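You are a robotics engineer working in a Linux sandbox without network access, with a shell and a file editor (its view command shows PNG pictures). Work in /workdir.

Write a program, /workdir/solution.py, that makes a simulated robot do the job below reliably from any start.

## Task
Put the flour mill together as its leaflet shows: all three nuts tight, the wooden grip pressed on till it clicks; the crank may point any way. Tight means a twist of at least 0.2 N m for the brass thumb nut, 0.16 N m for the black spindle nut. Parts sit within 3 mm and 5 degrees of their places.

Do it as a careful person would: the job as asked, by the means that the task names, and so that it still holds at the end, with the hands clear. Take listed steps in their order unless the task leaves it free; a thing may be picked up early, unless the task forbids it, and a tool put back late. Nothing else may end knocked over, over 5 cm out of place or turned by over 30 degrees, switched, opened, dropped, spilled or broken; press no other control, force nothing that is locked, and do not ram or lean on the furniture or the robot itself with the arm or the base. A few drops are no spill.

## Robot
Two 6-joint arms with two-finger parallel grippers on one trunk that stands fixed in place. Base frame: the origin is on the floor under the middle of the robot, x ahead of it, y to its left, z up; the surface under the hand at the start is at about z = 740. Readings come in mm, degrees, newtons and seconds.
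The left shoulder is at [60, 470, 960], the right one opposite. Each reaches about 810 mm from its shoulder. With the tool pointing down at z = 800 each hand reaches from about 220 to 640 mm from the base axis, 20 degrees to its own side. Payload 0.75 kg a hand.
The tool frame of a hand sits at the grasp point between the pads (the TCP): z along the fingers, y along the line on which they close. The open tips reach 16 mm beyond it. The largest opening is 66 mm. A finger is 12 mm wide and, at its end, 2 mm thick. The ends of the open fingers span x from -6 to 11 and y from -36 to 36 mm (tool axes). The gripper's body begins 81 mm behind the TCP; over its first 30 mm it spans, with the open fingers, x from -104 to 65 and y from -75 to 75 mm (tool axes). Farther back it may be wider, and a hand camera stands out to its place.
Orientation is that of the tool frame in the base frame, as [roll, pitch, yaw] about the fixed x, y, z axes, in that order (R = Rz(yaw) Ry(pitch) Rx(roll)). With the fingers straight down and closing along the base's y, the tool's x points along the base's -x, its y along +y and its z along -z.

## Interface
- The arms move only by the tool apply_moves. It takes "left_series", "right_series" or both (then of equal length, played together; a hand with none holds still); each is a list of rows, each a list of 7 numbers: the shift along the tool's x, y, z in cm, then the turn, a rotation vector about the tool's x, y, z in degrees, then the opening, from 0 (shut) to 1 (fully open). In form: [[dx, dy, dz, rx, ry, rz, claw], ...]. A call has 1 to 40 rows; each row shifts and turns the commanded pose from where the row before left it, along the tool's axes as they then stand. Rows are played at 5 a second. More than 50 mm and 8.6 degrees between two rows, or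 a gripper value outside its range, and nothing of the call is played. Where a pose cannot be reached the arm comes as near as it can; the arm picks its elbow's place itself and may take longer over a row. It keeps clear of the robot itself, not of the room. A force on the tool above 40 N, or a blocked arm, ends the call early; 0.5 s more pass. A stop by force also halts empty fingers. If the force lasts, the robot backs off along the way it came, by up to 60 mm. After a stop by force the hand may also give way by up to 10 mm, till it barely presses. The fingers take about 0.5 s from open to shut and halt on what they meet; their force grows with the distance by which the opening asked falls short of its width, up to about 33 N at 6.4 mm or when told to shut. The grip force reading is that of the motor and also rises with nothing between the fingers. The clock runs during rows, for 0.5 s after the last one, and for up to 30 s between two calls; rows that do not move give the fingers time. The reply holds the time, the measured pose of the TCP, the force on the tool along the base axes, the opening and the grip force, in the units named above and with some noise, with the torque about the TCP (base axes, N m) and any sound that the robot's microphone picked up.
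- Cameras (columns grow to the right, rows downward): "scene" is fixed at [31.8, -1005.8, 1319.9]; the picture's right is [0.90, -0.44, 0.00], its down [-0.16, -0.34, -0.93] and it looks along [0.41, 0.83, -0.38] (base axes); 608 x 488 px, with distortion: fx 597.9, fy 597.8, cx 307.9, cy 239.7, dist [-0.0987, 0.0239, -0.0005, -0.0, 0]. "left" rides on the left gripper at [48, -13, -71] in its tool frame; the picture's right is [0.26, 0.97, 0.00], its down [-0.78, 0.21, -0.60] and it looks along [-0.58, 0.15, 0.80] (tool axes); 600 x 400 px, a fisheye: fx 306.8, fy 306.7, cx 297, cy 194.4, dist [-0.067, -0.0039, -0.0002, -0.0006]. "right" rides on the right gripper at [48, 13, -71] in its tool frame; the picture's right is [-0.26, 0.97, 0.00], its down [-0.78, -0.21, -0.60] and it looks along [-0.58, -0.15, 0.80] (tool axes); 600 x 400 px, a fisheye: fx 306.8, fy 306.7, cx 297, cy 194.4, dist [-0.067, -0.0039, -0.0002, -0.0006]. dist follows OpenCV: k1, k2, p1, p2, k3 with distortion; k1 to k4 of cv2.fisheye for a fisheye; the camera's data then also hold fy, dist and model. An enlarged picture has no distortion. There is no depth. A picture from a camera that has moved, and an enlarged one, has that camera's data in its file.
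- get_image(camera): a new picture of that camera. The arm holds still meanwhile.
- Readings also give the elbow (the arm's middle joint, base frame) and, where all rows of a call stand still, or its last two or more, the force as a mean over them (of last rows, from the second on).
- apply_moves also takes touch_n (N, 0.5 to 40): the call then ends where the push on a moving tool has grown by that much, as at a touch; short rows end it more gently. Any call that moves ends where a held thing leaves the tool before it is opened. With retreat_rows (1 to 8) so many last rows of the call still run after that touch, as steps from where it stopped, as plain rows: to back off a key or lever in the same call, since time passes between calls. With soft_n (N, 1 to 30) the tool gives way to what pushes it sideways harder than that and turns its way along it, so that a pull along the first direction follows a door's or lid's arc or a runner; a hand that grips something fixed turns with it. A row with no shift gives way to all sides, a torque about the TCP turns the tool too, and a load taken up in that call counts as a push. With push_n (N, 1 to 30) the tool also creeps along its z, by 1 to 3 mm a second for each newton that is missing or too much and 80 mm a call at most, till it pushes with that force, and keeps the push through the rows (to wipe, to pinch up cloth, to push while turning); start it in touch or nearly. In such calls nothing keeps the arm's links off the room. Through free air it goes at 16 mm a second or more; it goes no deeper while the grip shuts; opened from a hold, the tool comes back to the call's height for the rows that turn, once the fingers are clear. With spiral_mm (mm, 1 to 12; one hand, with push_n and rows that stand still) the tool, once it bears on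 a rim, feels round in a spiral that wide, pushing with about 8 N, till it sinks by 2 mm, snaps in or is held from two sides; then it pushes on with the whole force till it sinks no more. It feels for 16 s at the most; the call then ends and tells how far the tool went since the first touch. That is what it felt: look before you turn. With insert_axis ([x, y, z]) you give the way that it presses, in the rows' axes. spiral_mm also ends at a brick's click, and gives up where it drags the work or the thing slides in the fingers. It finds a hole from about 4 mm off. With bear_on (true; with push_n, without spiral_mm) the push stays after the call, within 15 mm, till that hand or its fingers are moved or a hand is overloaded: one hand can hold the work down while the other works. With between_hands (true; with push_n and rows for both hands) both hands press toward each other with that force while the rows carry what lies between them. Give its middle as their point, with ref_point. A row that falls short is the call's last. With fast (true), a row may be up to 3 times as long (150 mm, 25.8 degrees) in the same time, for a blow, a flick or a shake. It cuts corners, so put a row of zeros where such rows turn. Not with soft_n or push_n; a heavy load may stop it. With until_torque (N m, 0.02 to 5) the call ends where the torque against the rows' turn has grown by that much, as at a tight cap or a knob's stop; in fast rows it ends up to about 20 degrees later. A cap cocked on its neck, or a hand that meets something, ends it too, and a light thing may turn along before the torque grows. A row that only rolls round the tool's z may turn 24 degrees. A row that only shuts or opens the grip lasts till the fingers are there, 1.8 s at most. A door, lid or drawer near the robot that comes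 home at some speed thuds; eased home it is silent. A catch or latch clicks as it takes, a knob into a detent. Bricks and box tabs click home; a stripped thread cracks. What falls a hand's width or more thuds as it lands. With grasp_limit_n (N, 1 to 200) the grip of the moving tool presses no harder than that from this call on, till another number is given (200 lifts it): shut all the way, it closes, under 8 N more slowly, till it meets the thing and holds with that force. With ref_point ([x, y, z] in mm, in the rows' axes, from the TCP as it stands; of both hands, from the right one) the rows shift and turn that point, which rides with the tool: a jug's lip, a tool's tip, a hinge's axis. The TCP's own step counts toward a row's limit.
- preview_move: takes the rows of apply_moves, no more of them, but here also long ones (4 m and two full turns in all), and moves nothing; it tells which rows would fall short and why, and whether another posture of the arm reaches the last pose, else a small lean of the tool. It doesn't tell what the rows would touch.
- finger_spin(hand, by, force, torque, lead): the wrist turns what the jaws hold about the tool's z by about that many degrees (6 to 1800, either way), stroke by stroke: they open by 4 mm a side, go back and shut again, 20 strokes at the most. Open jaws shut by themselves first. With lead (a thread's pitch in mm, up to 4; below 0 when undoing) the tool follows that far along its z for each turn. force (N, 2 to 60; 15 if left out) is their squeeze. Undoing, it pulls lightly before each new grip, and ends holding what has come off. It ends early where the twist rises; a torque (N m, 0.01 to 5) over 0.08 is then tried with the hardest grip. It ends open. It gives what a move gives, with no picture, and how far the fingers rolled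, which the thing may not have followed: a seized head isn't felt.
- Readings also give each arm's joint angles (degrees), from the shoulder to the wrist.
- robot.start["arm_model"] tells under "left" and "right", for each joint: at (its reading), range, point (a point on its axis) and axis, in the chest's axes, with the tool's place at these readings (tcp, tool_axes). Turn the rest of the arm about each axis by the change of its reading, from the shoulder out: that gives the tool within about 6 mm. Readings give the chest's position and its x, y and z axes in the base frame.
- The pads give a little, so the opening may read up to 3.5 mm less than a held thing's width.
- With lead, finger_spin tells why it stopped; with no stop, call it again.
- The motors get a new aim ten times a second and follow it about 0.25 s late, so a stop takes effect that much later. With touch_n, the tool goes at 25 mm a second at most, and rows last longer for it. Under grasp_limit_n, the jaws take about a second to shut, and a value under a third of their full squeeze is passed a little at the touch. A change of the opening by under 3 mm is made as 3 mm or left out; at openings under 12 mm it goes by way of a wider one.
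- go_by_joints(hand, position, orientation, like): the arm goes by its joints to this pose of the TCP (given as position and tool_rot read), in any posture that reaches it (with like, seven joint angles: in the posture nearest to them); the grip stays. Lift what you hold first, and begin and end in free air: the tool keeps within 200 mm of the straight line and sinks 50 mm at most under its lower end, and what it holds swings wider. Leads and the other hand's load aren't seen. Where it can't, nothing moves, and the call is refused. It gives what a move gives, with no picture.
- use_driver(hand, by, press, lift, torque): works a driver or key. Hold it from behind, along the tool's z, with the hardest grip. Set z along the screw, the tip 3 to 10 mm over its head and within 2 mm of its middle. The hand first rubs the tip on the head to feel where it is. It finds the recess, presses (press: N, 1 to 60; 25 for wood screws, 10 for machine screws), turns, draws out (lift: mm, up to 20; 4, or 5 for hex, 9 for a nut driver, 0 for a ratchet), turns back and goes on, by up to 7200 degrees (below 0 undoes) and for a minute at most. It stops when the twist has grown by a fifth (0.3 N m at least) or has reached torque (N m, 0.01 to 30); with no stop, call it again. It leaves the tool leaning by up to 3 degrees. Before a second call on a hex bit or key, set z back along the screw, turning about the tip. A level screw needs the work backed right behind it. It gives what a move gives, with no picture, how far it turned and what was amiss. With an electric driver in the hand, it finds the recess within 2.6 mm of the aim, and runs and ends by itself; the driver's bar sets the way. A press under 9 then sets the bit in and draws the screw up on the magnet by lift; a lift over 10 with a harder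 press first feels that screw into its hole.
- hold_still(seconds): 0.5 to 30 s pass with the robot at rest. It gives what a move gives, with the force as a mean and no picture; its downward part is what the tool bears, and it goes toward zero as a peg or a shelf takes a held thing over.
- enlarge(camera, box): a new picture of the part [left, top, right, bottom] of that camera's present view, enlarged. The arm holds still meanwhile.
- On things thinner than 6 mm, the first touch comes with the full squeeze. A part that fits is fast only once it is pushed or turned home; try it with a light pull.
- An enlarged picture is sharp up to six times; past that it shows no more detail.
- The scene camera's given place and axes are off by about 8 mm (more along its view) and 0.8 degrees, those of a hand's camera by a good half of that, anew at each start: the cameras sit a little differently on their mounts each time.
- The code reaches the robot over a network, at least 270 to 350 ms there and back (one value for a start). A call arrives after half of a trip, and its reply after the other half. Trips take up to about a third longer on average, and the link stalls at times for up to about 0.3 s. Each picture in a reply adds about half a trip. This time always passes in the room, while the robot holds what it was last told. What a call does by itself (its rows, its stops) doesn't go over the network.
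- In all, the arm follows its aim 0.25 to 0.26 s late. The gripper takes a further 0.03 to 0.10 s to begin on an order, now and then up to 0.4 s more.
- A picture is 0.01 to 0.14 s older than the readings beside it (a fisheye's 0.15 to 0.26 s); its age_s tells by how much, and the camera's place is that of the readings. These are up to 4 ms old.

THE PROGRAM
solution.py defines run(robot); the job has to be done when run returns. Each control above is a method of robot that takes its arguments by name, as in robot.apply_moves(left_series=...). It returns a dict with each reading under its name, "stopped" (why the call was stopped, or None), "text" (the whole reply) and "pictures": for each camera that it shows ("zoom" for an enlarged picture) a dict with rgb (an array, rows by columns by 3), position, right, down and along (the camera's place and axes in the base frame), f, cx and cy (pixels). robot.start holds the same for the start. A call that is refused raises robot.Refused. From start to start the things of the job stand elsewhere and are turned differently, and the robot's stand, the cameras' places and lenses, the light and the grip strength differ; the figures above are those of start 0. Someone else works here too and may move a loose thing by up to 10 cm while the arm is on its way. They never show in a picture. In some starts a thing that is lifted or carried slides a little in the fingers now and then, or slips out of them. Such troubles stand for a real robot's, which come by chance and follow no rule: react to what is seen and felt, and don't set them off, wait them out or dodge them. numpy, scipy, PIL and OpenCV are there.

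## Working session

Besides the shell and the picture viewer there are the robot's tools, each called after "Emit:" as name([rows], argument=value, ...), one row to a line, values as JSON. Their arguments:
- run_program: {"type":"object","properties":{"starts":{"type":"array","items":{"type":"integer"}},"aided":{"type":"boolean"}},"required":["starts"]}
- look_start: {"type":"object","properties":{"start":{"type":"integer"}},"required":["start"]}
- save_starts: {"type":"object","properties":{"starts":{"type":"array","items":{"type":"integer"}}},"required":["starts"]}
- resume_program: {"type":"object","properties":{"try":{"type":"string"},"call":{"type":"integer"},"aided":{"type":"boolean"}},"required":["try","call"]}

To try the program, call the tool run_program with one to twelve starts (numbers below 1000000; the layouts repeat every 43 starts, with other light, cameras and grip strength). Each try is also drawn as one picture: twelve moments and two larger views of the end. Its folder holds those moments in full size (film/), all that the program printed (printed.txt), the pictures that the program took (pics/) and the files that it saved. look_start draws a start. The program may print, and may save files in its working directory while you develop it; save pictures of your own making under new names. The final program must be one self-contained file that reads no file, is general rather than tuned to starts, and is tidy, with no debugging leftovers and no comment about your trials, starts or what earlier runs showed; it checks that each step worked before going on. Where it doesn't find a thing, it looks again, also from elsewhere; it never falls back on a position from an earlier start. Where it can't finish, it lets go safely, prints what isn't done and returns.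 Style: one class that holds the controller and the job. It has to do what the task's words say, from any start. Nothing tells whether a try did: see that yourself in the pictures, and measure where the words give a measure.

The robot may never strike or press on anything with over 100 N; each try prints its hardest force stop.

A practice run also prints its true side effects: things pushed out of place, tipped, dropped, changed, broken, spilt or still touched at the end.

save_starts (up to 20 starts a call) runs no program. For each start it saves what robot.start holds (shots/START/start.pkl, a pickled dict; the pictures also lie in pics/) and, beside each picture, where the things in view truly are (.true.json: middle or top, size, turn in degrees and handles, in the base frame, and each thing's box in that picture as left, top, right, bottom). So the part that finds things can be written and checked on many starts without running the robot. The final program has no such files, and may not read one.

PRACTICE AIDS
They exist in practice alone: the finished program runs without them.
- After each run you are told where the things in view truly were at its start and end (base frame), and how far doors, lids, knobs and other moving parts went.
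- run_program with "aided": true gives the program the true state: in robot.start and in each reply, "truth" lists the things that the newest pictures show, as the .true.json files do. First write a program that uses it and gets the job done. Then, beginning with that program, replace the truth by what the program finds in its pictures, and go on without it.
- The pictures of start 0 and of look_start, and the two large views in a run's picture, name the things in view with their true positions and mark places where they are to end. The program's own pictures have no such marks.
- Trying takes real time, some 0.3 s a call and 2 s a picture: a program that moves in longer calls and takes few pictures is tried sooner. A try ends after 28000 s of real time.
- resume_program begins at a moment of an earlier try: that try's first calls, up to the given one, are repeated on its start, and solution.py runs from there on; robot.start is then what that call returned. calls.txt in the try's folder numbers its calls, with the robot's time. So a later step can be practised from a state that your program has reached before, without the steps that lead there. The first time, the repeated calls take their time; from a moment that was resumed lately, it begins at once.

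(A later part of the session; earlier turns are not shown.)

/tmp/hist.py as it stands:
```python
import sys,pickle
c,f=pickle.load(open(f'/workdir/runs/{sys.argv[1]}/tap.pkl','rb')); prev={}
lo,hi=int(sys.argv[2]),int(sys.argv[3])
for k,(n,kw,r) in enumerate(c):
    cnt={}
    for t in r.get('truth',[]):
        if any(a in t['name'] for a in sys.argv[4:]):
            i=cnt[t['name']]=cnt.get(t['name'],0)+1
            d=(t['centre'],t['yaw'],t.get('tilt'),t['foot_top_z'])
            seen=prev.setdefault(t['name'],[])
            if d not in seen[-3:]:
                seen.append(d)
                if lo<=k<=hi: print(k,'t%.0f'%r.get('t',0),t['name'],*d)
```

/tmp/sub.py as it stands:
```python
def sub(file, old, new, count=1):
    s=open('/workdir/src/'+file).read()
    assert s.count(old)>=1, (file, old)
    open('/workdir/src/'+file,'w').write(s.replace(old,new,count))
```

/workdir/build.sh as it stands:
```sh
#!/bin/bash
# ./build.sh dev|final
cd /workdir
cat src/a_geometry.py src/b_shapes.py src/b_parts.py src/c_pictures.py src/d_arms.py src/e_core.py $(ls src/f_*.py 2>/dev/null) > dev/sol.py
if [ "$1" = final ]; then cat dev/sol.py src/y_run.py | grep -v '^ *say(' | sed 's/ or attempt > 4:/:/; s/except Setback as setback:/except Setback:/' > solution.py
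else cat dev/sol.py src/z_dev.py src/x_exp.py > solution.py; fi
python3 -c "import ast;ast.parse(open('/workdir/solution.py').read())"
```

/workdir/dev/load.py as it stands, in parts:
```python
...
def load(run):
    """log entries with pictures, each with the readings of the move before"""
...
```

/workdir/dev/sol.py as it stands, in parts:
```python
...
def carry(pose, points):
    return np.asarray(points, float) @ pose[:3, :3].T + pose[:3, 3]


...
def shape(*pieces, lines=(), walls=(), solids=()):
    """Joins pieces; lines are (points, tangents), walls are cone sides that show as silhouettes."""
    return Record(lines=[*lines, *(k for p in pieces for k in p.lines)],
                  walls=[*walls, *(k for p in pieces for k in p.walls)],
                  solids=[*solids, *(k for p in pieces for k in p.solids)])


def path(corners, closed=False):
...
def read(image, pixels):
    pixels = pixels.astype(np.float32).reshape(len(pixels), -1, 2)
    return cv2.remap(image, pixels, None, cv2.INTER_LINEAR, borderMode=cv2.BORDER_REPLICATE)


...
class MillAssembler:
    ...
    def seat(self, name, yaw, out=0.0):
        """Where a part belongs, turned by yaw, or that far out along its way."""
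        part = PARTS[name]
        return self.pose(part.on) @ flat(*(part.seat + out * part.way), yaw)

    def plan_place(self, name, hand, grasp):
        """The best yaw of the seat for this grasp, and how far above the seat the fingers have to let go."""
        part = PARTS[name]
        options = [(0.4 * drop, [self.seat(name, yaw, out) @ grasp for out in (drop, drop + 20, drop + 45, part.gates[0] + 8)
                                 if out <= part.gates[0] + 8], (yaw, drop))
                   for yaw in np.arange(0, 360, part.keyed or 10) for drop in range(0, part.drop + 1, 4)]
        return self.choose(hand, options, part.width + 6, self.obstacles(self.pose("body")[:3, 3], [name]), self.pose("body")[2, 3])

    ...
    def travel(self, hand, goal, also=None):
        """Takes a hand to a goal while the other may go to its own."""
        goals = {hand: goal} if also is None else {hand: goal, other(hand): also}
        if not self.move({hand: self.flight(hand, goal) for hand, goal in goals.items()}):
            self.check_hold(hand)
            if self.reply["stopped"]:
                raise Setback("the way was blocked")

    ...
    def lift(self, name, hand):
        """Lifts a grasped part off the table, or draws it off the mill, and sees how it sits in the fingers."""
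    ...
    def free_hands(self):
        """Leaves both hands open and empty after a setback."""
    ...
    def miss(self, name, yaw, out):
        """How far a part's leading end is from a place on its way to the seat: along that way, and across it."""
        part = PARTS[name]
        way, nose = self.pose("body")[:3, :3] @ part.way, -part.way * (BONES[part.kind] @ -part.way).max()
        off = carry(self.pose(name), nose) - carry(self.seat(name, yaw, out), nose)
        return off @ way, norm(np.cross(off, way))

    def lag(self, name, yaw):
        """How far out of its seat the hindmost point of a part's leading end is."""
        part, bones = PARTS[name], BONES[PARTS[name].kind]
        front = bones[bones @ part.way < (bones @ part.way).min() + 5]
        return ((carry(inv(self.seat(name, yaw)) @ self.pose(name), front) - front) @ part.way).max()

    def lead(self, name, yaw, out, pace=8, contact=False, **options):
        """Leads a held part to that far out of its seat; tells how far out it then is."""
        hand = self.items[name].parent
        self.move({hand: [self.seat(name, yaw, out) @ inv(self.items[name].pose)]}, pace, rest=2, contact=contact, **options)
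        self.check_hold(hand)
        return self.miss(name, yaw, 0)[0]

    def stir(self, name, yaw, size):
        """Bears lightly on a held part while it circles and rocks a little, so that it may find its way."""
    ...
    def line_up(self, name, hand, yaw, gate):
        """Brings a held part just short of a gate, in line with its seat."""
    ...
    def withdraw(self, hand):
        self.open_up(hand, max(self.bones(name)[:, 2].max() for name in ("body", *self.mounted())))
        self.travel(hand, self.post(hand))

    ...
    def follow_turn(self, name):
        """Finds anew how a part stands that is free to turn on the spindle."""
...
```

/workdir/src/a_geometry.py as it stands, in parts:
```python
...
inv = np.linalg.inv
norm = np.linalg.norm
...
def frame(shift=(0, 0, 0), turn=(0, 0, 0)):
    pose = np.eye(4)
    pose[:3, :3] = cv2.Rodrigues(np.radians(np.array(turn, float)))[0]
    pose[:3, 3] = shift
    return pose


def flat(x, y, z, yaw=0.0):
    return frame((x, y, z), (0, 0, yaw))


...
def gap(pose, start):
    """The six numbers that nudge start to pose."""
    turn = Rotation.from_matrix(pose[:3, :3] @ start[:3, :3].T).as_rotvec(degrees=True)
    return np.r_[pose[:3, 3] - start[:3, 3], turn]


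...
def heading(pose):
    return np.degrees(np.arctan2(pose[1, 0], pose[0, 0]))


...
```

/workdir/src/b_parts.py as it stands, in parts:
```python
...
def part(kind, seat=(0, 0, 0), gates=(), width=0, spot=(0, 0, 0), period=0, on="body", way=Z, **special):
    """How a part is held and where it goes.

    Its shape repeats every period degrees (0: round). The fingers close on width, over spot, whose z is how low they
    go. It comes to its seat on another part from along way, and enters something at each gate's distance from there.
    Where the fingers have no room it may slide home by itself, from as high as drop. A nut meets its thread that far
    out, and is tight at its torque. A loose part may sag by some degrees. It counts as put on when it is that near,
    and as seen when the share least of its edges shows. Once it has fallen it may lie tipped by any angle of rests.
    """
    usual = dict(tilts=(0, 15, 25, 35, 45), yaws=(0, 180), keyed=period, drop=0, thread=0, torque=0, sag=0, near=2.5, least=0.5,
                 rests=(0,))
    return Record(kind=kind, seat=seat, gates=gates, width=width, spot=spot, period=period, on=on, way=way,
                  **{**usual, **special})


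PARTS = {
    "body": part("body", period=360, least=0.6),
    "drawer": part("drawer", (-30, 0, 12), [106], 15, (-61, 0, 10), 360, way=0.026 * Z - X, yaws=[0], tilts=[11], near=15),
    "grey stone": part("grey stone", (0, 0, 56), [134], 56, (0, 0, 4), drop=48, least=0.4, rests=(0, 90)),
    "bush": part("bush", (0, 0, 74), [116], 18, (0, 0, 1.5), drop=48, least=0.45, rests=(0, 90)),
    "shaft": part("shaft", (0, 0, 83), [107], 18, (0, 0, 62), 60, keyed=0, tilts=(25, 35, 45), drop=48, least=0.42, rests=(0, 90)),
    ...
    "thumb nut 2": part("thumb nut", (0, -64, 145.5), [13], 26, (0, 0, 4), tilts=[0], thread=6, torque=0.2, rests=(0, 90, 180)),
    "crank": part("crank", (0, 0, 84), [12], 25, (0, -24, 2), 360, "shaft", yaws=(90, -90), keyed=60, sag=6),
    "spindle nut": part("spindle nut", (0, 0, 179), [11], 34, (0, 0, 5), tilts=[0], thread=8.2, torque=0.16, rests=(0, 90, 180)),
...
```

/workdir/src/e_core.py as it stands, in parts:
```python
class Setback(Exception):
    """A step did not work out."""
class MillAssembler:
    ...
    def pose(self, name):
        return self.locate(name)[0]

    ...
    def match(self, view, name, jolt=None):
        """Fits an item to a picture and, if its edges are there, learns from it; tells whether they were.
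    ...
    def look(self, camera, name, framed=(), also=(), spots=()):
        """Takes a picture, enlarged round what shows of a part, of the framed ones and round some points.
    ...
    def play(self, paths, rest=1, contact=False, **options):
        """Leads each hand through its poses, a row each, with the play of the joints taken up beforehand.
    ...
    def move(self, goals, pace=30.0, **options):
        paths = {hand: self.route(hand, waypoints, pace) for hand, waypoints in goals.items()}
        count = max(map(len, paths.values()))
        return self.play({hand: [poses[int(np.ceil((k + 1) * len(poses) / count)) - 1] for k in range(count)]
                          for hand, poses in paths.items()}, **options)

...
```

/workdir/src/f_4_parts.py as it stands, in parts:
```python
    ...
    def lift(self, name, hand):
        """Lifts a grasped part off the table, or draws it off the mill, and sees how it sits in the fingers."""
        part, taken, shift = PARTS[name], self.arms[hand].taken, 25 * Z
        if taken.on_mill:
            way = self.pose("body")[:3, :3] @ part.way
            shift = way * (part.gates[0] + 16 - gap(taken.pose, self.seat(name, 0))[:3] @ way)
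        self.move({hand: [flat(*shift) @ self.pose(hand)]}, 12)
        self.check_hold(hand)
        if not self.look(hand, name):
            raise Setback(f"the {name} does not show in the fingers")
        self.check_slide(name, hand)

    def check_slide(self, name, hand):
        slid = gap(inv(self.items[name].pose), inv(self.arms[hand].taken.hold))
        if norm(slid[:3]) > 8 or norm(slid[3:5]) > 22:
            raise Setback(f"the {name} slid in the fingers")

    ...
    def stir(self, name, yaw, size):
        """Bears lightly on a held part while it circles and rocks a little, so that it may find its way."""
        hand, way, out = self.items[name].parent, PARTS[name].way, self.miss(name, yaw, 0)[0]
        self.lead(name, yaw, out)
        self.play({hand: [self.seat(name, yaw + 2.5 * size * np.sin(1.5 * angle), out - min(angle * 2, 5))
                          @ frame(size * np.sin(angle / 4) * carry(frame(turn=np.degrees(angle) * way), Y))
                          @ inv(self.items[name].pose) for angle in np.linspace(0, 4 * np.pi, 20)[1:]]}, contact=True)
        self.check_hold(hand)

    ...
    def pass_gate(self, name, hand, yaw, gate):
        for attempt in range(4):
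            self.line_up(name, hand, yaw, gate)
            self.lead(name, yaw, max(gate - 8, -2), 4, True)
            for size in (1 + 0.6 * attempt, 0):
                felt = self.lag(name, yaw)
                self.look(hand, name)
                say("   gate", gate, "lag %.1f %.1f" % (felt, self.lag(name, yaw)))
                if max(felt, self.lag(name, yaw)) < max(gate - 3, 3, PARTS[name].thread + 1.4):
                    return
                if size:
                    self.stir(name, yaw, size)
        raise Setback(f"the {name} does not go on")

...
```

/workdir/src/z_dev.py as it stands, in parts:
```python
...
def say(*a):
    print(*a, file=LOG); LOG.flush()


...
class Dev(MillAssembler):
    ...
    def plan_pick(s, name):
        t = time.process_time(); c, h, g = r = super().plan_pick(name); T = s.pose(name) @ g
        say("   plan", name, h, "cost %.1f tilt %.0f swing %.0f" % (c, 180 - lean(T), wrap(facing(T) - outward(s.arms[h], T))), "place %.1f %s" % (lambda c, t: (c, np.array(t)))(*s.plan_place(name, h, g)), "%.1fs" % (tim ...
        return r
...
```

```bash
cd /workdir && for d in runs/039_* runs/042_* runs/043_*; do echo "$d: $(awk '/^> pass_gate/{p=($5 ~ /crank/)} /^> (inspect|grasp|stand_up)/{p=0} p && /gate [0-9]+ lag|   miss/' $d/log.txt | sed 's/ \+/ /g; s/\] \[.*//; s/gate 12 lag/L/; s/miss \[/m/' | tr '\n' '|')"; done | cut -c1-420; grep -h "joint 5 at its end" -r runs/04*/log.txt | wc -l; python3 - <<'E'
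import pickle
c,f=pickle.load(open('/workdir/runs/043_start13/tap.pkl','rb'))
print(c[0][2]['arm_model']['right']['range'])
for k in (1015,1017,1018,1020,1023): print(k,c[k][2]['right_joint angles'],c[k][2]['right_tool_rot'])
print(c[1020][2]['text'][:700])
E
```

```text
runs/039_start0:  m1.71 1.36| L 4.9|
runs/039_start1: 
runs/039_start3: 
runs/039_start4:  m2.14 0.99| L 6.2|
runs/039_start5: 
runs/039_start6:  m-1.3 0.16| L 13.5| L 11.1| m1.23 0.22| L 12.2| L 11.7| m-1.89 0.25| L 11.6| L 5.1|
runs/042_start10:  m-0.59 0.6 | L 13.5| L 11.6| m-1.3 0.53| L 13.4| L 11.5| m-2.2 1.31| L 13.6| L 8.8|
runs/042_start11: 
runs/042_start12:  m-1.8 0.39| L 11.8| L 12.9| m3.59 0.55| L 12.1| L 12.3| m0.01 0.55| L 14.8| L 12.1| m0.81 0.47| L 11.8| L 12.1| m-0.34 0.58| L 8.9|
runs/042_start7:  m-0.3 0.53| L 11.4| L 12.6| m0.45 0.22| L 13.2| L 5.9|
runs/042_start8:  m0.23 0.32| L 16.3| L 11.1| m-2.12 0.54| L 11.5| L 5.8|
runs/042_start9: 
runs/043_start13:  m-1. 0.34| L 12.1 12.1| L 11.9 12.0| m1.37 0.56| L 8.9 15.4| L 11.6 11.7| m0.94 0.55| L 5.0 15.3| L 7.7 15.0| m-1.54 0.51| L 10.7 13.7| L 12.0 12.4| m-2.16 0.58| L 7.5 7.4|
runs/043_start14: 
runs/043_start15:  m-2.04 0.46| L 11.5 11.9| L 6.2 7.9|
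runs/043_start16: 
runs/043_start17: 
runs/043_start18:  m-0.33 0.3 | L 6.3 6.1|
3
[[-175.0, 175.0], [-104.0, 70.0], [0.0, 0.0], [2.0, 178.0], [-175.0, 175.0], [-105.0, 126.0], [-175.0, 175.0]]
1015 [63.1, 40.3, 0.0, 55.3, -2.1, 93.6, -9.8] [-179.5, -9.3, -107.2]
1017 [64.3, 54.0, 0.0, 30.6, -5.4, 116.8, -11.0] [-178.5, -21.9, -106.5]
1018 [64.4, 62.3, 0.0, 16.2, -6.1, 125.2, -11.8] [-178.7, -24.3, -106.5]
1020 [65.1, 56.9, 0.0, 26.9, -7.4, 125.1, -11.6] [-178.0, -29.6, -106.6]
1023 [64.9, 51.4, 0.0, 32.5, -7.8, 125.5, -12.0] [-177.9, -30.1, -106.6]
t: 1998.2
left_position: [178.5, 156.2, 973.2]
left_tool_rot: [177.7, 29.0, 114.0]
left_wrist_force: [-0.6, 0.6, -0.3]
left_wrist_torque: [-0.03, -0.01, 0.01]
left_width: 65.9
left_finger_force: 0.0
left_joint angles: [72.6, -18.1, 0.0, 130.9, -8.8, 39.0, 12.6]
left_elbow: [48.9, 504.9, 1263.9]
right_position: [283.7, -38.6, 932.6]
right_tool_rot: [-178.0, -29.6, -106.6]
right_wrist_force: [10.2, 22.2, 1.1]
right_wrist_torque: [-0.03, 0.1, -0.03]
right_width: 22.1
right_finger_force: 29.2
right_joint angles: [65.1, 56.9, 0.0, 26.9, -7.4, 125.1, -11.6]
right_elbow: [180.0, -213.3, 1074.2]
right hand out of reach, approached as far as the arm can: row 3 (row 3: joint 5 at its end (1 is at the 
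```

```bash
cd /workdir && grep -h "seat crank" runs/039_*/log.txt runs/04*/log.txt; python3 - <<'E'
import cv2,numpy as np
ims=[cv2.imread(f'/workdir/runs/043_start13/v{n}.jpg') for n in (317,318)]
print([i.shape for i in ims])
h=min(i.shape[0] for i in ims)
cv2.imwrite('/tmp/o.png',np.hstack([cv2.resize(i,(int(i.shape[1]*h/i.shape[0]),h)) for i in ims]))
E
```

```text
   seat crank [-0.55  0.48  0.67] lean 4.4 yaw 60.6
   seat crank [0.09 0.25 0.58] lean 4.7 yaw 60.5
   seat crank [-0.08  0.76  0.26] lean 4.7 yaw 0.4
   seat crank [-0.18 -0.35  0.65] lean 4.7 yaw 59.4
   seat crank [-0.58 -0.04  0.54] lean 4.4 yaw -119.7
   seat crank [-0.66 -0.3   0.58] lean 4.7 yaw 60.8
   seat crank [0.57 0.22 0.19] lean 4.7 yaw -0.3
   seat crank [-0.35  0.71  0.68] lean 4.4 yaw 60.6
   seat crank [-0.14  0.17  0.98] lean 4.7 yaw 59.9
   seat crank [-0.85  0.31  0.42] lean 4.0 yaw 59.8
[(600, 600, 3), (600, 600, 3)]
```

View /tmp/o.png

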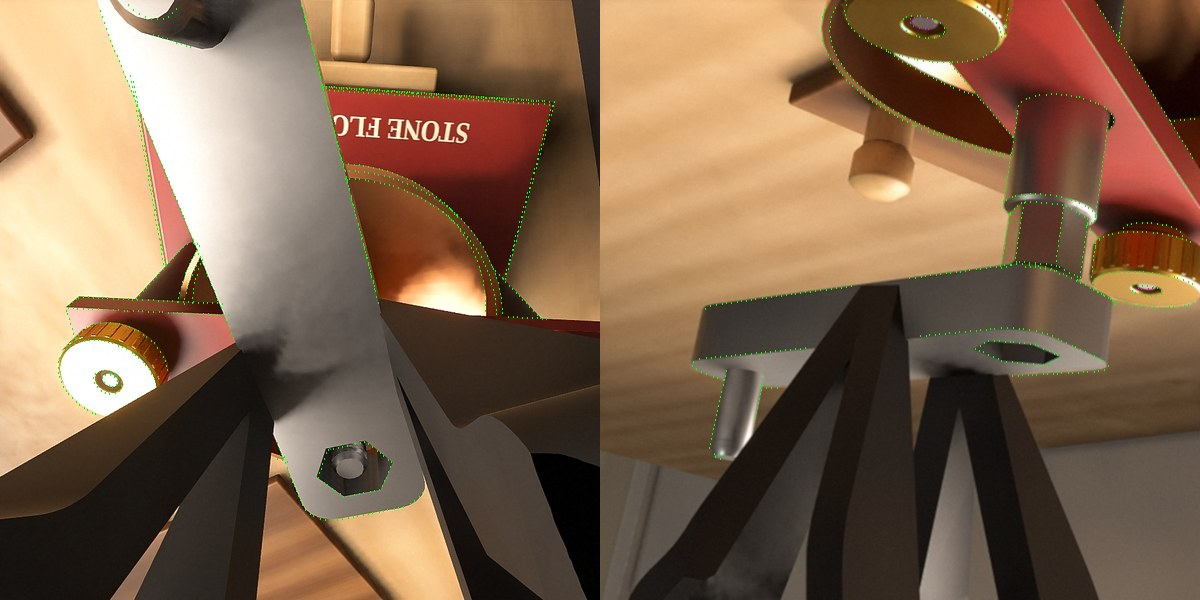

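```bash
cd /workdir && cat > /tmp/tries.py <<'E'
import sys,glob,re,collections
T=collections.defaultdict(list)
for run in sys.argv[1:]:
  for d in sorted(glob.glob(f'/workdir/runs/{run}_*')):
    cur=None
    try: L=open(d+'/log.txt').read().split('\n')
    except: continue
    for l in L:
        m=re.match(r'> (pass_gate|feed) #\d+ t\d+ (.*?)( \d)? (left|right) (\d+)$',l)
        if m: cur=[1 if m[1]=='feed' else 0]; T[m[2],int(m[5])].append(cur)
        elif cur is not None and re.match(r'   gate \d+ lag',l): cur[0]+=1
        elif cur is not None and l.startswith(('! Setback in pass_gate','! Setback in feed')): cur.append('!')
for k,v in T.items(): print(k,' '.join(''.join(map(str,c)) for c in v))
E
python3 /tmp/tries.py 042 043; grep -h "^note" runs/04[23]*/log.txt | sort | uniq -c | sort -rn
```

```text
('drawer', 106) 1 1 6 1 2 2 1 1 1 2 2 2 1 1 2 2 2 3
('grey stone', 134) 1 1 1 1 1 1 1 1 1
('bush', 116) 1 1 1 1 1 1 1 1 2
('shaft', 107) 1 1 1 1 1 3 1 1 1
('beige stone', 105) 1 1 1 1 1 1 1 1 1
('casing', 134) 1 1 1 1 1 1 1 1 1
('casing', 38) 1 1 2 1 0! 2 2 2 1
('hopper', 95) 1 1 1 1 1 1 1 1
('hopper', 6) 1 1 1 1 1 1 1 1
('pillar', 102) 1 1 1 1 1 1 1 1 1 1 1 1 1 1 1 1
('bridge', 41) 1 2 1 1 1 1 2 1
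('bridge', 29) 1 1 1 1 1 1 1 1
('bridge', 20) 1 1 1 1 1 3 1 1
('thumb nut', 13) 1 1 3 1 2 2 1 1 1 1 1 1 2 1 1 2
('crank', 12) 6 6! 3 4 4 6! 3 2 1
('spindle nut', 11) 1 1 1 1 1 2 1
('grip', 18) 1 1 1 0! 1 1 1 1
     15 note the drawer does not shut
     12 note missing []
      6 note the drawer is not in its place
      4 note the thumb nut 2 is not where it was
      4 note the beige stone cannot be taken where it is
      3 note the drawer was not found
      2 note the pillar 2 is not where it was
      2 note the crank slid in the fingers
      1 note the wrist was blocked
      1 note the thumb nut 2 does not show on its rod
      1 note the spindle nut does not show on its rod
      1 note the grip slid in the fingers
      1 note the grip is not where it was
      1 note the grey stone is not where it was
      1 note the fingers missed the beige stone
      1 note the drawer slipped out
      1 note the crank slipped out
      1 note the crank is not where it was
      1 note the casing slid in the fingers
      1 note the beige stone is not in its place
      1 note survey pillar 2 [ 707. -175.  780.] off by 37
      1 note survey pillar 2 [ 690. -273.  788.] off by 15
      1 note survey grip [ 509. -235.  758.] off by 99
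      1 note survey drawer [ 520. -156.  769.] off by 20
      1 note survey drawer [ 518. -151.  768.] off by 19
      1 note survey drawer [ 517. -159.  767.] off by 17
      1 note survey drawer [ 515. -156.  769.] off by 15
      1 note survey drawer [ 514. -157.  768.] off by 14
      1 note survey drawer [ 510. -157.  767.] off by 16
```

```bash
cd /workdir && cp -r src src_bak10 && grep -n "^def frame" -A8 src/a_geometry.py && cat > src/x_exp.py <<'E'
def experiment(s):
    name = "crank"
    PARTS[name].spot = (0, -14, 2); PARTS[name].width = 26
    def take():
        s.follow_turn("shaft")
        cost, hand, grasp = s.plan_pick(name)
        s.grasp(name, cost, hand, grasp); s.lift(name, hand)
        yaw, drop = s.plan_place(name, hand, inv(s.items[name].pose))[1]
        s.travel(hand, s.seat(name, yaw, 28) @ inv(s.items[name].pose))
        return hand, yaw
    hand, yaw = take()
    def at(out, y=0, tilt=0): return s.seat(name, yaw, out) @ frame((0, y, 0), (tilt, 0, 0)) @ inv(s.items[name].pose)
    for trial in range(36):
        mode = trial % 3
        try:
            s.line_up(name, hand, yaw, 12)
            lags = []
            if mode < 2:
                s.lead(name, yaw, 6, 4, True); lags.append(s.lag(name, yaw))
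                if lags[0] > 9:
                    if mode == 0: s.stir(name, yaw, 1.6)
                    else:
                        out = s.miss(name, yaw, 0)[0]; s.lead(name, yaw, out)
                        s.play({hand: [s.seat(name, yaw, out - min(2 * a, 4)) @ frame(turn=5 * np.sin(a / 4) ** 0.5 * np.array([np.cos(a), np.sin(a), 0])) @ inv(s.items[name].pose)
                                       for a in np.linspace(0, 3.9999 * np.pi, 28)[1:]]}, contact=True)
                    lags.append(s.lag(name, yaw))
            else:
                s.move({hand: [at(16, -1.5, 7)]}, 4, rest=2)
                s.move({hand: [at(9, -1.5, 7)]}, 3, rest=2, contact=True); lags.append(s.miss(name, yaw, 0)[0])
                s.move({hand: [at(9, 2.5, 7), at(8, 2, -1), at(6)]}, 1.5, rest=2, contact=True); lags.append(s.lag(name, yaw))
            s.look(hand, name)
            slid = gap(inv(s.items[name].pose), inv(s.arms[hand].taken.hold))
            say("TRIAL", trial, "mode", mode, np.round(lags, 1), "seen %.1f" % s.lag(name, yaw), "slid", slid.round(1), "shaft", heading(s.pose("shaft")), [(t["yaw"], t.get("tilt")) for n in ("shaft", "crank", "body") for t in s.robot.true.get(n, [])])
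            s.move({hand: [flat(0, 0, 23 - s.miss(name, yaw, 0)[0]) @ s.pose(hand)]}, 5)
            if norm(slid[3:5]) > 12: raise Setback("slid")
        except Setback as e:
            say("TRIAL", trial, e); s.free_hands(); s.withdraw(hand); hand, yaw = take()
E
./build.sh dev; echo "/workdir/runs/043_start13/state_thumbnut2.pkl 960" > resume.txt; ls runs/043_start13/state_thumbnut2.pkl
```

```text
18:def frame(shift=(0, 0, 0), turn=(0, 0, 0)):
19-    pose = np.eye(4)
20-    pose[:3, :3] = cv2.Rodrigues(np.radians(np.array(turn, float)))[0]
21-    pose[:3, 3] = shift
22-    return pose
23-
24-
25-def flat(x, y, z, yaw=0.0):
26-    return frame((x, y, z), (0, 0, yaw))
runs/043_start13/state_thumbnut2.pkl
```

Emit:
resume_program(try="043_start13", call=960, aided=true)

```text
start 13: the program ran to its end; ended at 2966 s after 629 calls; force stops 0; side effects: mill crank is still touched; picture: runs/044_start13/film.png
truly, at the start (base frame, mm): red mill body middle [536.0, 39.0, 835.0], turned -90.0 degrees; flour drawer middle [500.0, -155.0, 767.0], turned -90.0 degrees; grey millstone middle [462.0, 191.0, 759.0], turned -88.0 degrees; brass bush middle [538.0, 324.0, 754.0], turned -88.0 degrees; drive shaft middle [678.0, 183.0, 798.0], turned -88.0 degrees; beige millstone middle [459.0, 301.0, 760.0], turned -88.0 degrees; wooden stone casing middle [572.0, 193.0, 771.0], turned -88.0 degrees; copper hopper middle [646.0, 309.0, 770.0], turned -88.0 degrees; black pillar middle [677.0, -180.0, 791.0], turned -90.0 degrees; black pillar middle [677.0, -280.0, 791.0], turned -90.0 degrees; red bridge bar middle [620.0, -230.0, 762.0], turned -90.0 degrees; mill crank middle [558.0, -278.0, 765.0], turned -90.0 degrees; brass thumb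 nut middle [500.0, -235.0, 757.0], turned -90.0 degrees; brass thumb nut middle [500.0, -305.0, 757.0], turned -90.0 degrees; black spindle nut middle [440.0, -235.0, 758.0], turned -90.0 degrees; wooden crank grip middle [440.0, -305.0, 770.0], turned -90.0 degrees
truly, at the end (base frame, mm): red mill body middle [301.0, -3.0, 835.0], turned -30.0 degrees; flour drawer middle [285.0, -28.0, 768.0], turned -31.0 degrees; grey millstone middle [301.0, -2.0, 804.0], turned -110.0 degrees; drive shaft middle [301.0, -3.0, 870.0], turned -169.0 degrees; beige millstone middle [301.0, -3.0, 823.0], turned -103.0 degrees; wooden stone casing middle [302.0, -2.0, 816.0], turned -169.0 degrees; copper hopper middle [302.0, -3.0, 854.0], turned -178.0 degrees; black pillar middle [355.0, -36.0, 836.0], turned -63.0 degrees; black pillar middle [246.0, 30.0, 836.0], turned 28.0 degrees; red bridge bar middle [301.0, -2.0, 881.0], turned -31.0 degrees; mill crank middle [291.0, -35.0, 944.0], turned -109.0 degrees; brass thumb nut middle [356.0, -35.0, 892.0], turned -70.0 degrees; brass thumb nut middle [246.0, 30.0, 892.0], turned -58.0 degrees; black spindle nut middle [447.0, -235.0, 758.0], turned -90.0 degrees; wooden crank grip middle [448.0, -305.0, 770.0], turned -89.0 degrees; crank board middle [562.0, -229.0, 752.0], turned -90.0 degrees
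```

```bash
cd /workdir && grep "^TRIAL\|^!\|Error" runs/044_start13/log.txt | sed 's/ \+/ /g' | cut -c1-170
```

```text
TRIAL 0 mode 0 [8.6] seen 8.6 slid [ 0.3 0.2 -0.4 -0.3 1.8 -1.1] shaft -71.5947940495191 [(-161.0, 0), (-102.0, 2), (-30.0, 0)]
TRIAL 1 mode 1 [12.3 12.2] seen 12.3 slid [ 0.3 0.5 -0.6 -0.4 0.8 -0.9] shaft -73.189274489267 [(-162.0, 0), (-103.0, 2), (-30.0, 0)]
TRIAL 2 mode 2 [11.5 11.4] seen 11.6 slid [ 0.2 0.5 -0.6 -1.1 0.7 -0.7] shaft -73.13468493516757 [(-162.0, 0), (-104.0, 1), (-30.0, 0)]
TRIAL 3 mode 0 [12. 11.8] seen 11.9 slid [ 0.2 0.7 -0.7 -1.7 0.7 -0.6] shaft -73.3287922050129 [(-162.0, 0), (-103.0, 1), (-30.0, 0)]
TRIAL 4 mode 1 [12.1 10.6] seen 10.5 slid [ 0.2 0.8 -0.8 -2. 0.7 -0.5] shaft -73.49183032857286 [(-163.0, 0), (-103.0, 0), (-30.0, 0)]
TRIAL 5 mode 2 [11.2 3.1] seen 3.3 slid [ 0.2 0.9 -0.8 -2.5 0.7 -0.4] shaft -74.63244015586714 [(-165.0, 1), (-105.0, 1), (-30.0, 0)]
TRIAL 6 mode 0 [7.2] seen 7.1 slid [ 0.2 1. -0.9 -3.2 0.6 -0.4] shaft -75.5449168879544 [(-165.0, 0), (-106.0, 0), (-30.0, 0)]
TRIAL 7 mode 1 [5.7] seen 9.5 slid [ 0.3 2.6 -2. -10.5 1.2 -0.3] shaft -75.82786362474123 [(-165.0, 0), (-106.0, 7), (-30.0, 0)]
TRIAL 8 mode 2 [11.5 11.8] seen 11.6 slid [ 0.3 2.6 -2. -10.6 1.2 -0.2] shaft -76.7818952152298 [(-166.0, 0), (-107.0, 1), (-30.0, 0)]
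TRIAL 9 mode 0 [11.9 11.8] seen 11.8 slid [ 0.3 2.6 -2.2 -10.9 1.2 -0.2] shaft -76.53985691622805 [(-166.0, 0), (-107.0, 1), (-30.0, 0)]
TRIAL 10 mode 1 [11.8 6.3] seen 6.4 slid [ 0.3 2.6 -2.2 -11.2 1.2 -0.1] shaft -76.55618408177835 [(-166.0, 0), (-106.0, 1), (-30.0, 0)]
TRIAL 11 mode 2 [11.2 11.5] seen 11.4 slid [ 0.3 2.7 -2.4 -11.8 1.2 -0. ] shaft -77.32657314897044 [(-167.0, 0), (-107.0, 1), (-30.0, 0)]
TRIAL 12 mode 0 [11.5 11.6] seen 11.5 slid [ 0.2 2.8 -2.6 -12.6 1.2 0. ] shaft -78.16653788640852 [(-167.0, 0), (-109.0, 0), (-30.0, 0)]
TRIAL 12 slid
TRIAL 13 mode 1 [10.9 7.8] seen 9.2 slid [ 0.2 1.1 -1.2 -2.8 1.4 -0.5] shaft -77.6154561488583 [(-168.0, 0), (-108.0, 3), (-30.0, 0)]
TRIAL 14 mode 2 [12.6 11.9] seen 12.0 slid [ 0.1 1.1 -1.3 -2.7 0.9 -0.4] shaft -78.28440658916449 [(-168.0, 0), (-109.0, 1), (-30.0, 0)]
TRIAL 15 mode 0 [12.1 8.2] seen 8.1 slid [ 0.1 1.2 -1.4 -2.8 0.5 -0.3] shaft -77.98625846449069 [(-166.0, 0), (-108.0, 1), (-30.0, 0)]
TRIAL 16 mode 1 [11.7 12. ] seen 12.0 slid [ 0.1 1.2 -1.5 -2.9 0.5 -0.3] shaft -76.38258053902244 [(-166.0, 0), (-107.0, 1), (-30.0, 0)]
TRIAL 17 mode 2 [11.7 1.9] seen 1.9 slid [ 0.1 1.3 -1.6 -3.6 0.5 -0.2] shaft -76.60252448290703 [(-167.0, 0), (-107.0, 1), (-30.0, 0)]
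TRIAL 18 mode 0 [11.5 11.6] seen 11.9 slid [ 0.1 1.3 -1.6 -4. 0.6 -0.2] shaft -77.30585252325105 [(-167.0, 0), (-108.0, 1), (-30.0, 0)]
TRIAL 19 mode 1 [11.7 8.1] seen 8.0 slid [ 0.1 1.3 -1.7 -4.4 0.6 -0.2] shaft -77.52435853033148 [(-168.0, 0), (-107.0, 1), (-30.0, 0)]
TRIAL 20 mode 2 [11.7 11.9] seen 12.1 slid [ 0.1 1.4 -2. -4.8 0.5 -0.2] shaft -77.67824596425271 [(-168.0, 0), (-108.0, 1), (-30.0, 0)]
TRIAL 21 mode 0 [9.7 9.8] seen 15.6 slid [ 0.2 2. -3.7 -14.6 0.8 0.1] shaft -77.91687944211967 [(-168.0, 0), (-108.0, 9), (-30.0, 0)]
TRIAL 21 slid
TRIAL 22 mode 1 [12. 12.] seen 12.2 slid [ 0.2 0.3 -0.3 -0.2 1. 1.3] shaft -78.52183187259524 [(-168.0, 0), (-108.0, 2), (-30.0, 0)]
TRIAL 23 mode 2 [11.7 11.8] seen 12.0 slid [ 0.2 0.5 -0.5 -1.1 0.9 1.1] shaft -78.4464278941484 [(-168.0, 0), (-108.0, 1), (-30.0, 0)]
TRIAL 24 mode 0 [6.] seen 9.9 slid [ 0.3 2.1 -1.3 -9.1 1.4 0.1] shaft -78.21784998246414 [(-168.0, 0), (-108.0, 7), (-30.0, 0)]
TRIAL 25 mode 1 [11.5 9. ] seen 9.1 slid [ 0.2 2.2 -1.6 -9. 0.7 0.1] shaft -78.47999596982493 [(-169.0, 0), (-109.0, 1), (-30.0, 0)]
TRIAL 26 mode 2 [12.6 11.7] seen 11.8 slid [ 0.3 2.4 -1.8 -10.2 0.9 0.2] shaft -78.50276250992022 [(-169.0, 0), (-109.0, 1), (-30.0, 0)]
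TRIAL 27 mode 0 [11.7 11.3] seen 11.6 slid [ 0.3 2.4 -1.8 -10.5 0.8 0.3] shaft -78.76230699869294 [(-169.0, 0), (-109.0, 2), (-30.0, 0)]
TRIAL 28 mode 1 [4.9] seen 5.2 slid [ 0.2 2.5 -2. -11.5 0.8 0.3] shaft -79.02437389239617 [(-169.0, 0), (-109.0, 1), (-30.0, 0)]
TRIAL 29 mode 2 [11.3 5. ] seen 5.2 slid [ 0.3 2.6 -2.3 -11.6 0.8 0.3] shaft -78.57729377603209 [(-169.0, 0), (-109.0, 1), (-30.0, 0)]
TRIAL 30 mode 0 [11.6 11.6] seen 11.7 slid [ 0.3 2.6 -2.3 -12.6 0.8 0.3] shaft -78.78733406337115 [(-169.0, 0), (-109.0, 1), (-30.0, 0)]
TRIAL 30 slid
TRIAL 31 mode 1 [12.1 7.7] seen 7.9 slid [ 0.2 0.3 -0.3 -0.1 1. 1.5] shaft -78.82510953569032 [(-168.0, 0), (-108.0, 2), (-30.0, 0)]
TRIAL 32 mode 2 [11.6 11.6] seen 11.7 slid [ 0.2 0.6 -0.5 -1.3 0.8 1.1] shaft -78.30750108333724 [(-168.0, 0), (-108.0, 1), (-30.0, 0)]
TRIAL 33 mode 0 [5.7] seen 5.8 slid [ 0.2 0.7 -0.6 -1.6 0.4 0.9] shaft -78.59654546690422 [(-168.0, 0), (-109.0, 1), (-30.0, 0)]
TRIAL 34 mode 1 [11.6 11.5] seen 11.7 slid [ 0.2 0.7 -0.6 -1.7 0.2 0.8] shaft -78.57622224005992 [(-168.0, 0), (-108.0, 1), (-30.0, 0)]
TRIAL 35 mode 2 [12.4 6.8] seen 7.0 slid [ 0.1 0.8 -0.7 -2.2 -0.2 0.6] shaft -78.7760954770071 [(-169.0, 0), (-109.0, 1), (-30.0, 0)]
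```

```bash
cd /workdir && python3 - <<'E'
import sys; sys.path.insert(0,'/tmp')
from sub import sub
sub('f_4_parts.py','''        """Bears lightly on a held part while it circles and rocks a little, so that it may find its way."""
        hand, way, out = self.items[name].parent, PARTS[name].way, self.miss(name, yaw, 0)[0]
        self.lead(name, yaw, out)
        self.play({hand: [self.seat(name, yaw + 2.5 * size * np.sin(1.5 * angle), out - min(angle * 2, 5))
                          @ frame(size * np.sin(angle / 4) * carry(frame(turn=np.degrees(angle) * way), Y))
                          @ inv(self.items[name].pose) for angle in np.linspace(0, 4 * np.pi, 20)[1:]]}, contact=True)
''','''        """Bears lightly on a held part while it wobbles, or circles and rocks a little, so that it may find its way."""
        hand, part, out, poses = self.items[name].parent, PARTS[name], self.miss(name, yaw, 0)[0], []
        self.lead(name, yaw, out)
        for angle in np.linspace(0, 4 * np.pi, 28 if part.wobble else 20)[1:]:
            side, swell = carry(frame(turn=np.degrees(angle) * part.way), Y), abs(np.sin(angle / 4))
            stray = (frame(turn=part.wobble * swell ** 0.5 * side) if part.wobble else
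                     frame(size * swell * side, 2.5 * size * np.sin(1.5 * angle) * Z))
            poses.append(self.seat(name, yaw, out - min(angle * 2, 4.5)) @ stray @ inv(self.items[name].pose))
        self.play({hand: poses}, contact=True)
''')
sub('f_4_parts.py','norm(slid[3:5]) > 22:','norm(slid[3:5]) > PARTS[name].askew:')
sub('f_4_parts.py','''            self.lead(name, yaw, max(gate - 8, -2), 4, True)
''','''            self.lead(name, yaw, max(gate - (6 if PARTS[name].wobble else 8), -2), 4, True)
''')
sub('f_4_parts.py','''                    return
                if size:
                    self.stir(name, yaw, size)''','''                    return
                self.check_slide(name, hand)
                if size:
                    self.stir(name, yaw, size)''')
sub('b_parts.py','''    and as seen when the share least of its edges shows. Once it has fallen it may lie tipped by any angle of rests.
''','''    and as seen when the share least of its edges shows. Once it has fallen it may lie tipped by any angle of rests.
    It is taken anew if it sits more askew in the fingers than that. A close, sharp-edged fit needs a wobble.
''')
sub('b_parts.py','''                 rests=(0,))''','''                 rests=(0,), askew=22, wobble=0)''')
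sub('b_parts.py','''25, (0, -24, 2), 360, "shaft", yaws=(90, -90), keyed=60, sag=6),''','''25.5, (0, -17, 2), 360, "shaft", yaws=(90, -90), keyed=60, sag=6, askew=14, wobble=5),''')
E
cp src/x_full.txt src/x_exp.py; ./build.sh dev
f(){ n=$(grep -n "^! Setback in pass_gate" runs/$1/log.txt | head -1 | cut -d: -f1); sed -n "$((n-60)),$((n))p" runs/$1/log.txt | grep -v "hidden\|pillar\|thumb nut\|bridge \|hopper\| stone\|bush\|shaft" | sed 's/ \+/ /g' | cut -c1-130 | tail -$2; }; f 042_start9 22; echo; f 042_start8 16
```

```text
> pass_gate #279 t628 casing left 134
 v132 left casing ok 0.84 n 365 u1.8 [ 0. 0.1 -0.1 0.4 -0. 1.8] 0.1s
 v132 left body ok 0.85 n 284 u3.1 [-2.9 -0.4 -0.2 -0. 0.2 -0.2] 0.1s
 v133 right casing REJ 0.46 n 507 u4.6 [-0.1 0.5 1.4 -0.2 -0. -0.7] 0.2s
 v133 right body REJ 0.63 n 54 u1.8 [ 0.3 -0.5 0. -0. -0. -0.1] 0.1s
 #282 left to [327. 4. 980.] err [ 1.4 0. 0.6 -0. -0.2 0.2] F [-1. 1. 1.] w 11.7
 v134 left casing ok 0.79 n 509 u1.7 [-0. -0. -0.2 0.3 0. 0.1] 0.2s
 v134 left body ok 0.89 n 87 u4.3 [ 1.7 0.4 -0.1 0. -0.1 0.1] 0.1s
 v135 right casing REJ 0.41 n 528 u3.3 [ 0. 0.3 0.8 -0.1 0. -0. ] 0.2s
 v135 right body REJ 0.65 n 18 u2.1 [-0.2 0.4 0.3 0. 0. -0. ] 0.0s
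 #285 left to [328. 4. 978.] err [-0. -0.2 1. -0.2 0.1 -0.1] F [-0. -1. 1.] w 11.4
 miss [1.04 0.25] [-0.1 -0.24 1.04 -0.15 0.08 -0.1 ]
 #286 left to [328. 4. 968.] err [ 0.5 0.8 -0.1 -0.1 -0.3 0.1] F [ 1. -0. 2.] w 11.4 strain [ 0.1 0.1 -0.2 -0.5 0.2 0.7]
 v136 left casing ok 0.81 n 361 u1.3 [-0. -0. -0.1 0. -0. -0.6] 0.1s
 gate 134 lag 126.4
> pass_gate #287 t637 casing left 38
 #288 left to [328. 5. 891.] err [ 0.7 1.1 -1.1 -0.2 -0.4 0. ] F [ 1. -1. 2.] w 11.4
 v137 left casing JLT 0.83 n 401 u0.7 [ 0.4 -0.9 1.9 -3.7 -0. 0.6] 0.5s
 v137 left body ok 0.83 n 215 u1.3 [ 0.8 0.1 0.1 0.1 -0.1 -0. ] 0.1s
 v138 right casing ok 0.83 n 573 u4.7 [-1. 0.2 -0.8 -0.2 0.4 6.2] 0.2s
 v138 right body ok 0.82 n 333 u5.3 [ 0.3 -0.5 0.4 0.1 -0.1 -0.2] 0.1s
! Setback in pass_gate the casing slid in the fingers

 #855 squeeze {'right': 0} [(24.3, 31.0)]
 #856 right to [ 442. -306. 812.] err [-1.9 -0.1 -0.2 0.2 0.2 -0. ] F [ 0. 1. -4.] w 24.3
 v297 right grip ok 0.74 n 330 u0.8 [-0.3 -0.1 0.7 -0. 0.5 -0.1] 0.5s
> place #857 t1764 grip right
 v298 left body ok 0.82 n 687 u1.0 [-0.2 -0.2 0.1 0. 0. -0. ] 0.2s
 #859 right to [289. -80. 984.] err [-1.2 -2.1 -2.8 -0.3 0.4 0.1] F [-1. -2. 1.] w 24.3
> pass_gate #859 t1770 grip right 18
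 v299 right grip JLT 0.48 n 156 u2.9 [ 0.9 0.9 -10.8 -16.3 15.8 -1.2] 0.3s
 v299 right body ok 0.73 n 489 u2.7 [ 0.5 1.4 -0.8 0. 0. -0.2] 0.2s
 v299 right casing ok 0.84 n 59 u1.4 [ 0.2 -0.1 -0.1 -0. 0. -0. ] 0.0s
 v299 right crank ok 0.87 n 118 u2.2 [ 0.1 0.3 -0. -0.1 -0.1 -0.1] 0.1s
 v299 right spindle nut ok 0.67 n 22 u1.3 [ 0.1 -0.1 -0. 0. 0.1 0. ] 0.0s
 v300 left grip REJ 0.01 n 186 u1.1 [ 0.3 0.2 -0.3 0. 0.1 0.4] 0.1s
 v300 left crank ok 0.85 n 256 u5.5 [-0.6 0.2 0.4 -0.1 -0.1 -0.3] 0.1s
 v300 left spindle nut ok 0.71 n 114 u5.0 [-0.4 -0.5 0.2 -0.2 -0.1 0. ] 0.0s
! Setback in pass_gate the grip slid in the fingers
```

```bash
cd /workdir && python3 /tmp/hist.py 042_start8 855 872 grip; python3 - <<'E'
import cv2,numpy as np
ims=[cv2.resize(cv2.imread(f'/workdir/runs/042_start8/v{n}.jpg'),(450,450)) for n in (297,299,300)]
cv2.imwrite('/tmp/o.png',np.hstack(ims))
E
cat src/c_pictures.py | sed -n 1,150p
```

```text
856 t1764 wooden crank grip [438.0, -305.0, 795.0] -90.0 0 [775.0, 815.0]
857 t0 wooden crank grip [439.0, -305.0, 795.0] -90.0 0 [775.0, 815.0]
859 t1770 wooden crank grip [286.0, -82.0, 961.0] -57.0 4 [940.0, 982.0]
862 t1778 wooden crank grip [431.0, -306.0, 800.0] -87.0 24 [776.0, 825.0]
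863 t0 wooden crank grip [431.0, -306.0, 800.0] -87.0 23 [776.0, 825.0]
864 t1781 wooden crank grip [441.0, -304.0, 777.0] -89.0 1 [757.0, 797.0]
865 t1783 wooden crank grip [443.0, -305.0, 770.0] -90.0 0 [750.0, 790.0]
867 t1787 wooden crank grip [443.0, -305.0, 770.0] -89.0 0 [750.0, 790.0]
# ---------------------------------------------------------------- pictures

BLURS = (1.5, 2, 3, 4, 6, 8, 12)
SCATTER = np.vstack([np.zeros(6), np.random.default_rng(0).normal(size=(4000, 6))])


def camera_pose(picture):
    pose = np.eye(4)
    pose[:3, :3] = Rotation.from_matrix(np.c_[picture["right"], picture["down"], picture["along"]]).as_matrix()
    pose[:3, 3] = picture["position"]
    return pose


def make_view(picture, camera):
    return Record(camera=camera, rgb=np.asarray(picture["rgb"], np.float32), blurred={}, grains={},
                  f=np.array([picture["f"], picture.get("fy", picture["f"])], np.float32),
                  centre=np.array([picture["cx"], picture["cy"]], np.float32),
                  model=picture.get("model"), dist=np.array(picture.get("dist", ()), np.float32))


def project(view, points):
    """Pixels of points given in the camera's frame."""
    x, y, z = points[..., 0], points[..., 1], points[..., 2]
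    if view.model == "fisheye":
        off = np.hypot(x, y) + 1e-6
        angle = np.arctan2(off, z)
        scale = angle / off * (1 + angle ** 2 * np.polyval(view.dist[::-1], angle ** 2))
    else:
        scale = 1 / np.maximum(z, 1e-2)
        if view.model:
            square = np.minimum((x * x + y * y) * scale * scale, 1)
            scale = scale * (1 + square * (view.dist[0] + square * view.dist[1]))
    return points[..., :2] * scale[..., None] * view.f + view.centre


def inside(view, pixels, border):
    height, width = view.rgb.shape[:2]
    u, v = pixels[..., 0], pixels[..., 1]
    within = (u > border) & (v > border) & (u < width - 1 - border) & (v < height - 1 - border)
    if view.model == "fisheye":
        within &= np.hypot(u - view.centre[0], v - view.centre[1]) < 0.95 * view.f[0]
    return within


def read(image, pixels):
    pixels = pixels.astype(np.float32).reshape(len(pixels), -1, 2)
    return cv2.remap(image, pixels, None, cv2.INTER_LINEAR, borderMode=cv2.BORDER_REPLICATE)


def normals(view, pose, points, tangents):
    pixels = project(view, carry(pose, points))
    along = project(view, carry(pose, points + 0.5 * tangents)) - pixels
    step = norm(along, axis=-1)
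    return pixels, along[..., ::-1] * [1, -1] / (step[..., None] + 1e-9), step


def visible(view, model, pose, others, spacing=4.0):
    """Edge samples in plain sight; others are (shape, pose, margin), all poses in the camera's frame."""
    points, tangents = outline(model, inv(pose)[:3, 3])
    pixels, _, step = normals(view, pose, points, tangents)
    step = np.where(inside(view, pixels, 4) & (carry(pose, points)[:, 2] > 5), np.minimum(step, spacing), 0)
    keep = np.diff(np.floor(np.cumsum(step) / spacing), prepend=0) > 0
    points, tangents = points[keep], tangents[keep]
    for other, place, margin in [(model, pose, -0.3), *others]:
        into = inv(place)
        keep = ~hidden(other, carry(into @ pose, points), into[:3, 3], margin)
        points, tangents = points[keep], tangents[keep]
    return points, tangents


def blurred(view, blur):
    if blur not in view.blurred:
        view.blurred[blur] = cv2.GaussianBlur(view.rgb, (0, 0), blur)
    return view.blurred[blur]


def grain(view, blur):
    """Edge directions as (cos, sin) of the double angle, near unit length on any clear edge."""
    if blur not in view.grains:
        image = np.log(blurred(view, blur) + 25)
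        dx, dy = (cv2.Sobel(image, -1, *order, scale=blur / 8) for order in ((1, 0), (0, 1)))
        xx, yy, xy = (dx * dx).sum(-1), (dy * dy).sum(-1), (dx * dy).sum(-1)
        view.grains[blur] = np.dstack([xx - yy, 2 * xy]) / (xx + yy + 0.035 ** 2)[..., None]
    return view.grains[blur]


def agreement(view, poses, points, tangents, blur):
    """For each of many poses, how well the picture's edges run along the samples (1 at best)."""
    field, scores = grain(view, blur), []
    points, ahead = points.astype(np.float32), (points + tangents).astype(np.float32)
    for first in range(0, len(poses), 1000):
        batch = np.asarray(poses[first:first + 1000], np.float32)
        turn, shift = batch[:, :3, :3].transpose(0, 2, 1), batch[:, None, :3, 3]
        pixels = project(view, points @ turn + shift)
        along = project(view, ahead @ turn + shift) - pixels
        seen = read(field, pixels)
        u, v = along[..., 0], along[..., 1]
        score = (seen[..., 0] * (v * v - u * u) - 2 * seen[..., 1] * u * v) / (u * u + v * v + 1e-9)
        scores.append((score * inside(view, pixels, 1)).mean(1))
    return np.concatenate(scores)


def nearest_edges(view, pixels, normal, reach):
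    """Offsets along the normals to the likeliest edge within reach, and how clear each is (0 to 1)."""
    blur = max(1, round(reach / 5))
    across = np.arange(-reach - blur, reach + blur + 0.01, blur / 2)
    grid = (pixels[:, None, None] + across[:, None, None] * normal[:, None, None]
            + np.arange(-3, 4, 1.5)[:, None] * (normal[:, ::-1] * [1, -1])[:, None, None])
    profile = read(blurred(view, blur), grid).reshape(len(pixels), len(across), -1, 3).mean(2)
    slope = norm(profile[:, 2:] - profile[:, :-2], axis=-1)
    clear = slope / (slope + 1.5 + 0.02 * profile[:, 1:-1].mean(-1))
    peak = (slope[:, 1:-1] >= slope[:, :-2]) & (slope[:, 1:-1] > slope[:, 2:])
    worth = peak * clear[:, 1:-1] ** 2 * np.exp(-0.5 * (across[2:-2] / reach * 1.2) ** 2)
    row, best = np.arange(len(pixels)), worth.argmax(1) + 1
    before, top, after = slope[row, best - 1], slope[row, best], slope[row, best + 1]
    between = (0.5 * (before - after) / (before - 2 * top + after - 1e-9)).clip(-1, 1)
    return across[best + 1] + between * blur / 2, np.where(worth.max(1) > 0, clear[row, best], 0)


def slopes(view, pose, points, tangents):
    """The samples' pixels and normals, and how far a nudge of the pose moves each along its normal."""
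    pixels, normal, _ = normals(view, pose, points, tangents)
    spots = carry(pose, points)
    pull = np.array([((project(view, spots + 0.1 * axis) - pixels) * normal).sum(-1) for axis in np.eye(3)]).T / 0.1
    return pixels, normal, np.c_[pull, np.radians(np.cross(spots - pose[:3, 3], pull))]


def peaks(scores, places, count, apart):
    """Indices of the best scores whose places lie some way apart."""
    order, found = np.argsort(-scores)[:3000], []
    while len(order) and len(found) < count:
        found.append(order[0])
        order = order[norm(places[order] - places[order[0]], axis=1) > apart]
    return found


def align(view, model, pose, others, covariance):
    """Fits a shape to the picture's edges, round a pose in the camera's frame whose nudge has this covariance.

    The nudge is basis @ unknowns, where the unknowns had unit variance and now have the covariance given back.
    """
    points, tangents = visible(view, model, pose, others)
    if len(points) < 12:
        return None
    basis = np.linalg.cholesky(covariance + np.diag([0.03] * 3 + [0.01] * 3) ** 2)
    effects = slopes(view, pose, points, tangents)[2] @ basis
    powers, axes = np.linalg.eigh(effects.T @ effects / len(points))
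    basis, spans = basis @ axes, np.sqrt(np.maximum(powers, 1e-9))
    few = slice(None, None, len(points) // 100 + 1)
    blurs = [blur for blur in BLURS if np.prod(2 * np.floor(3 * spans / blur + 0.3) + 1) > 2000]
```

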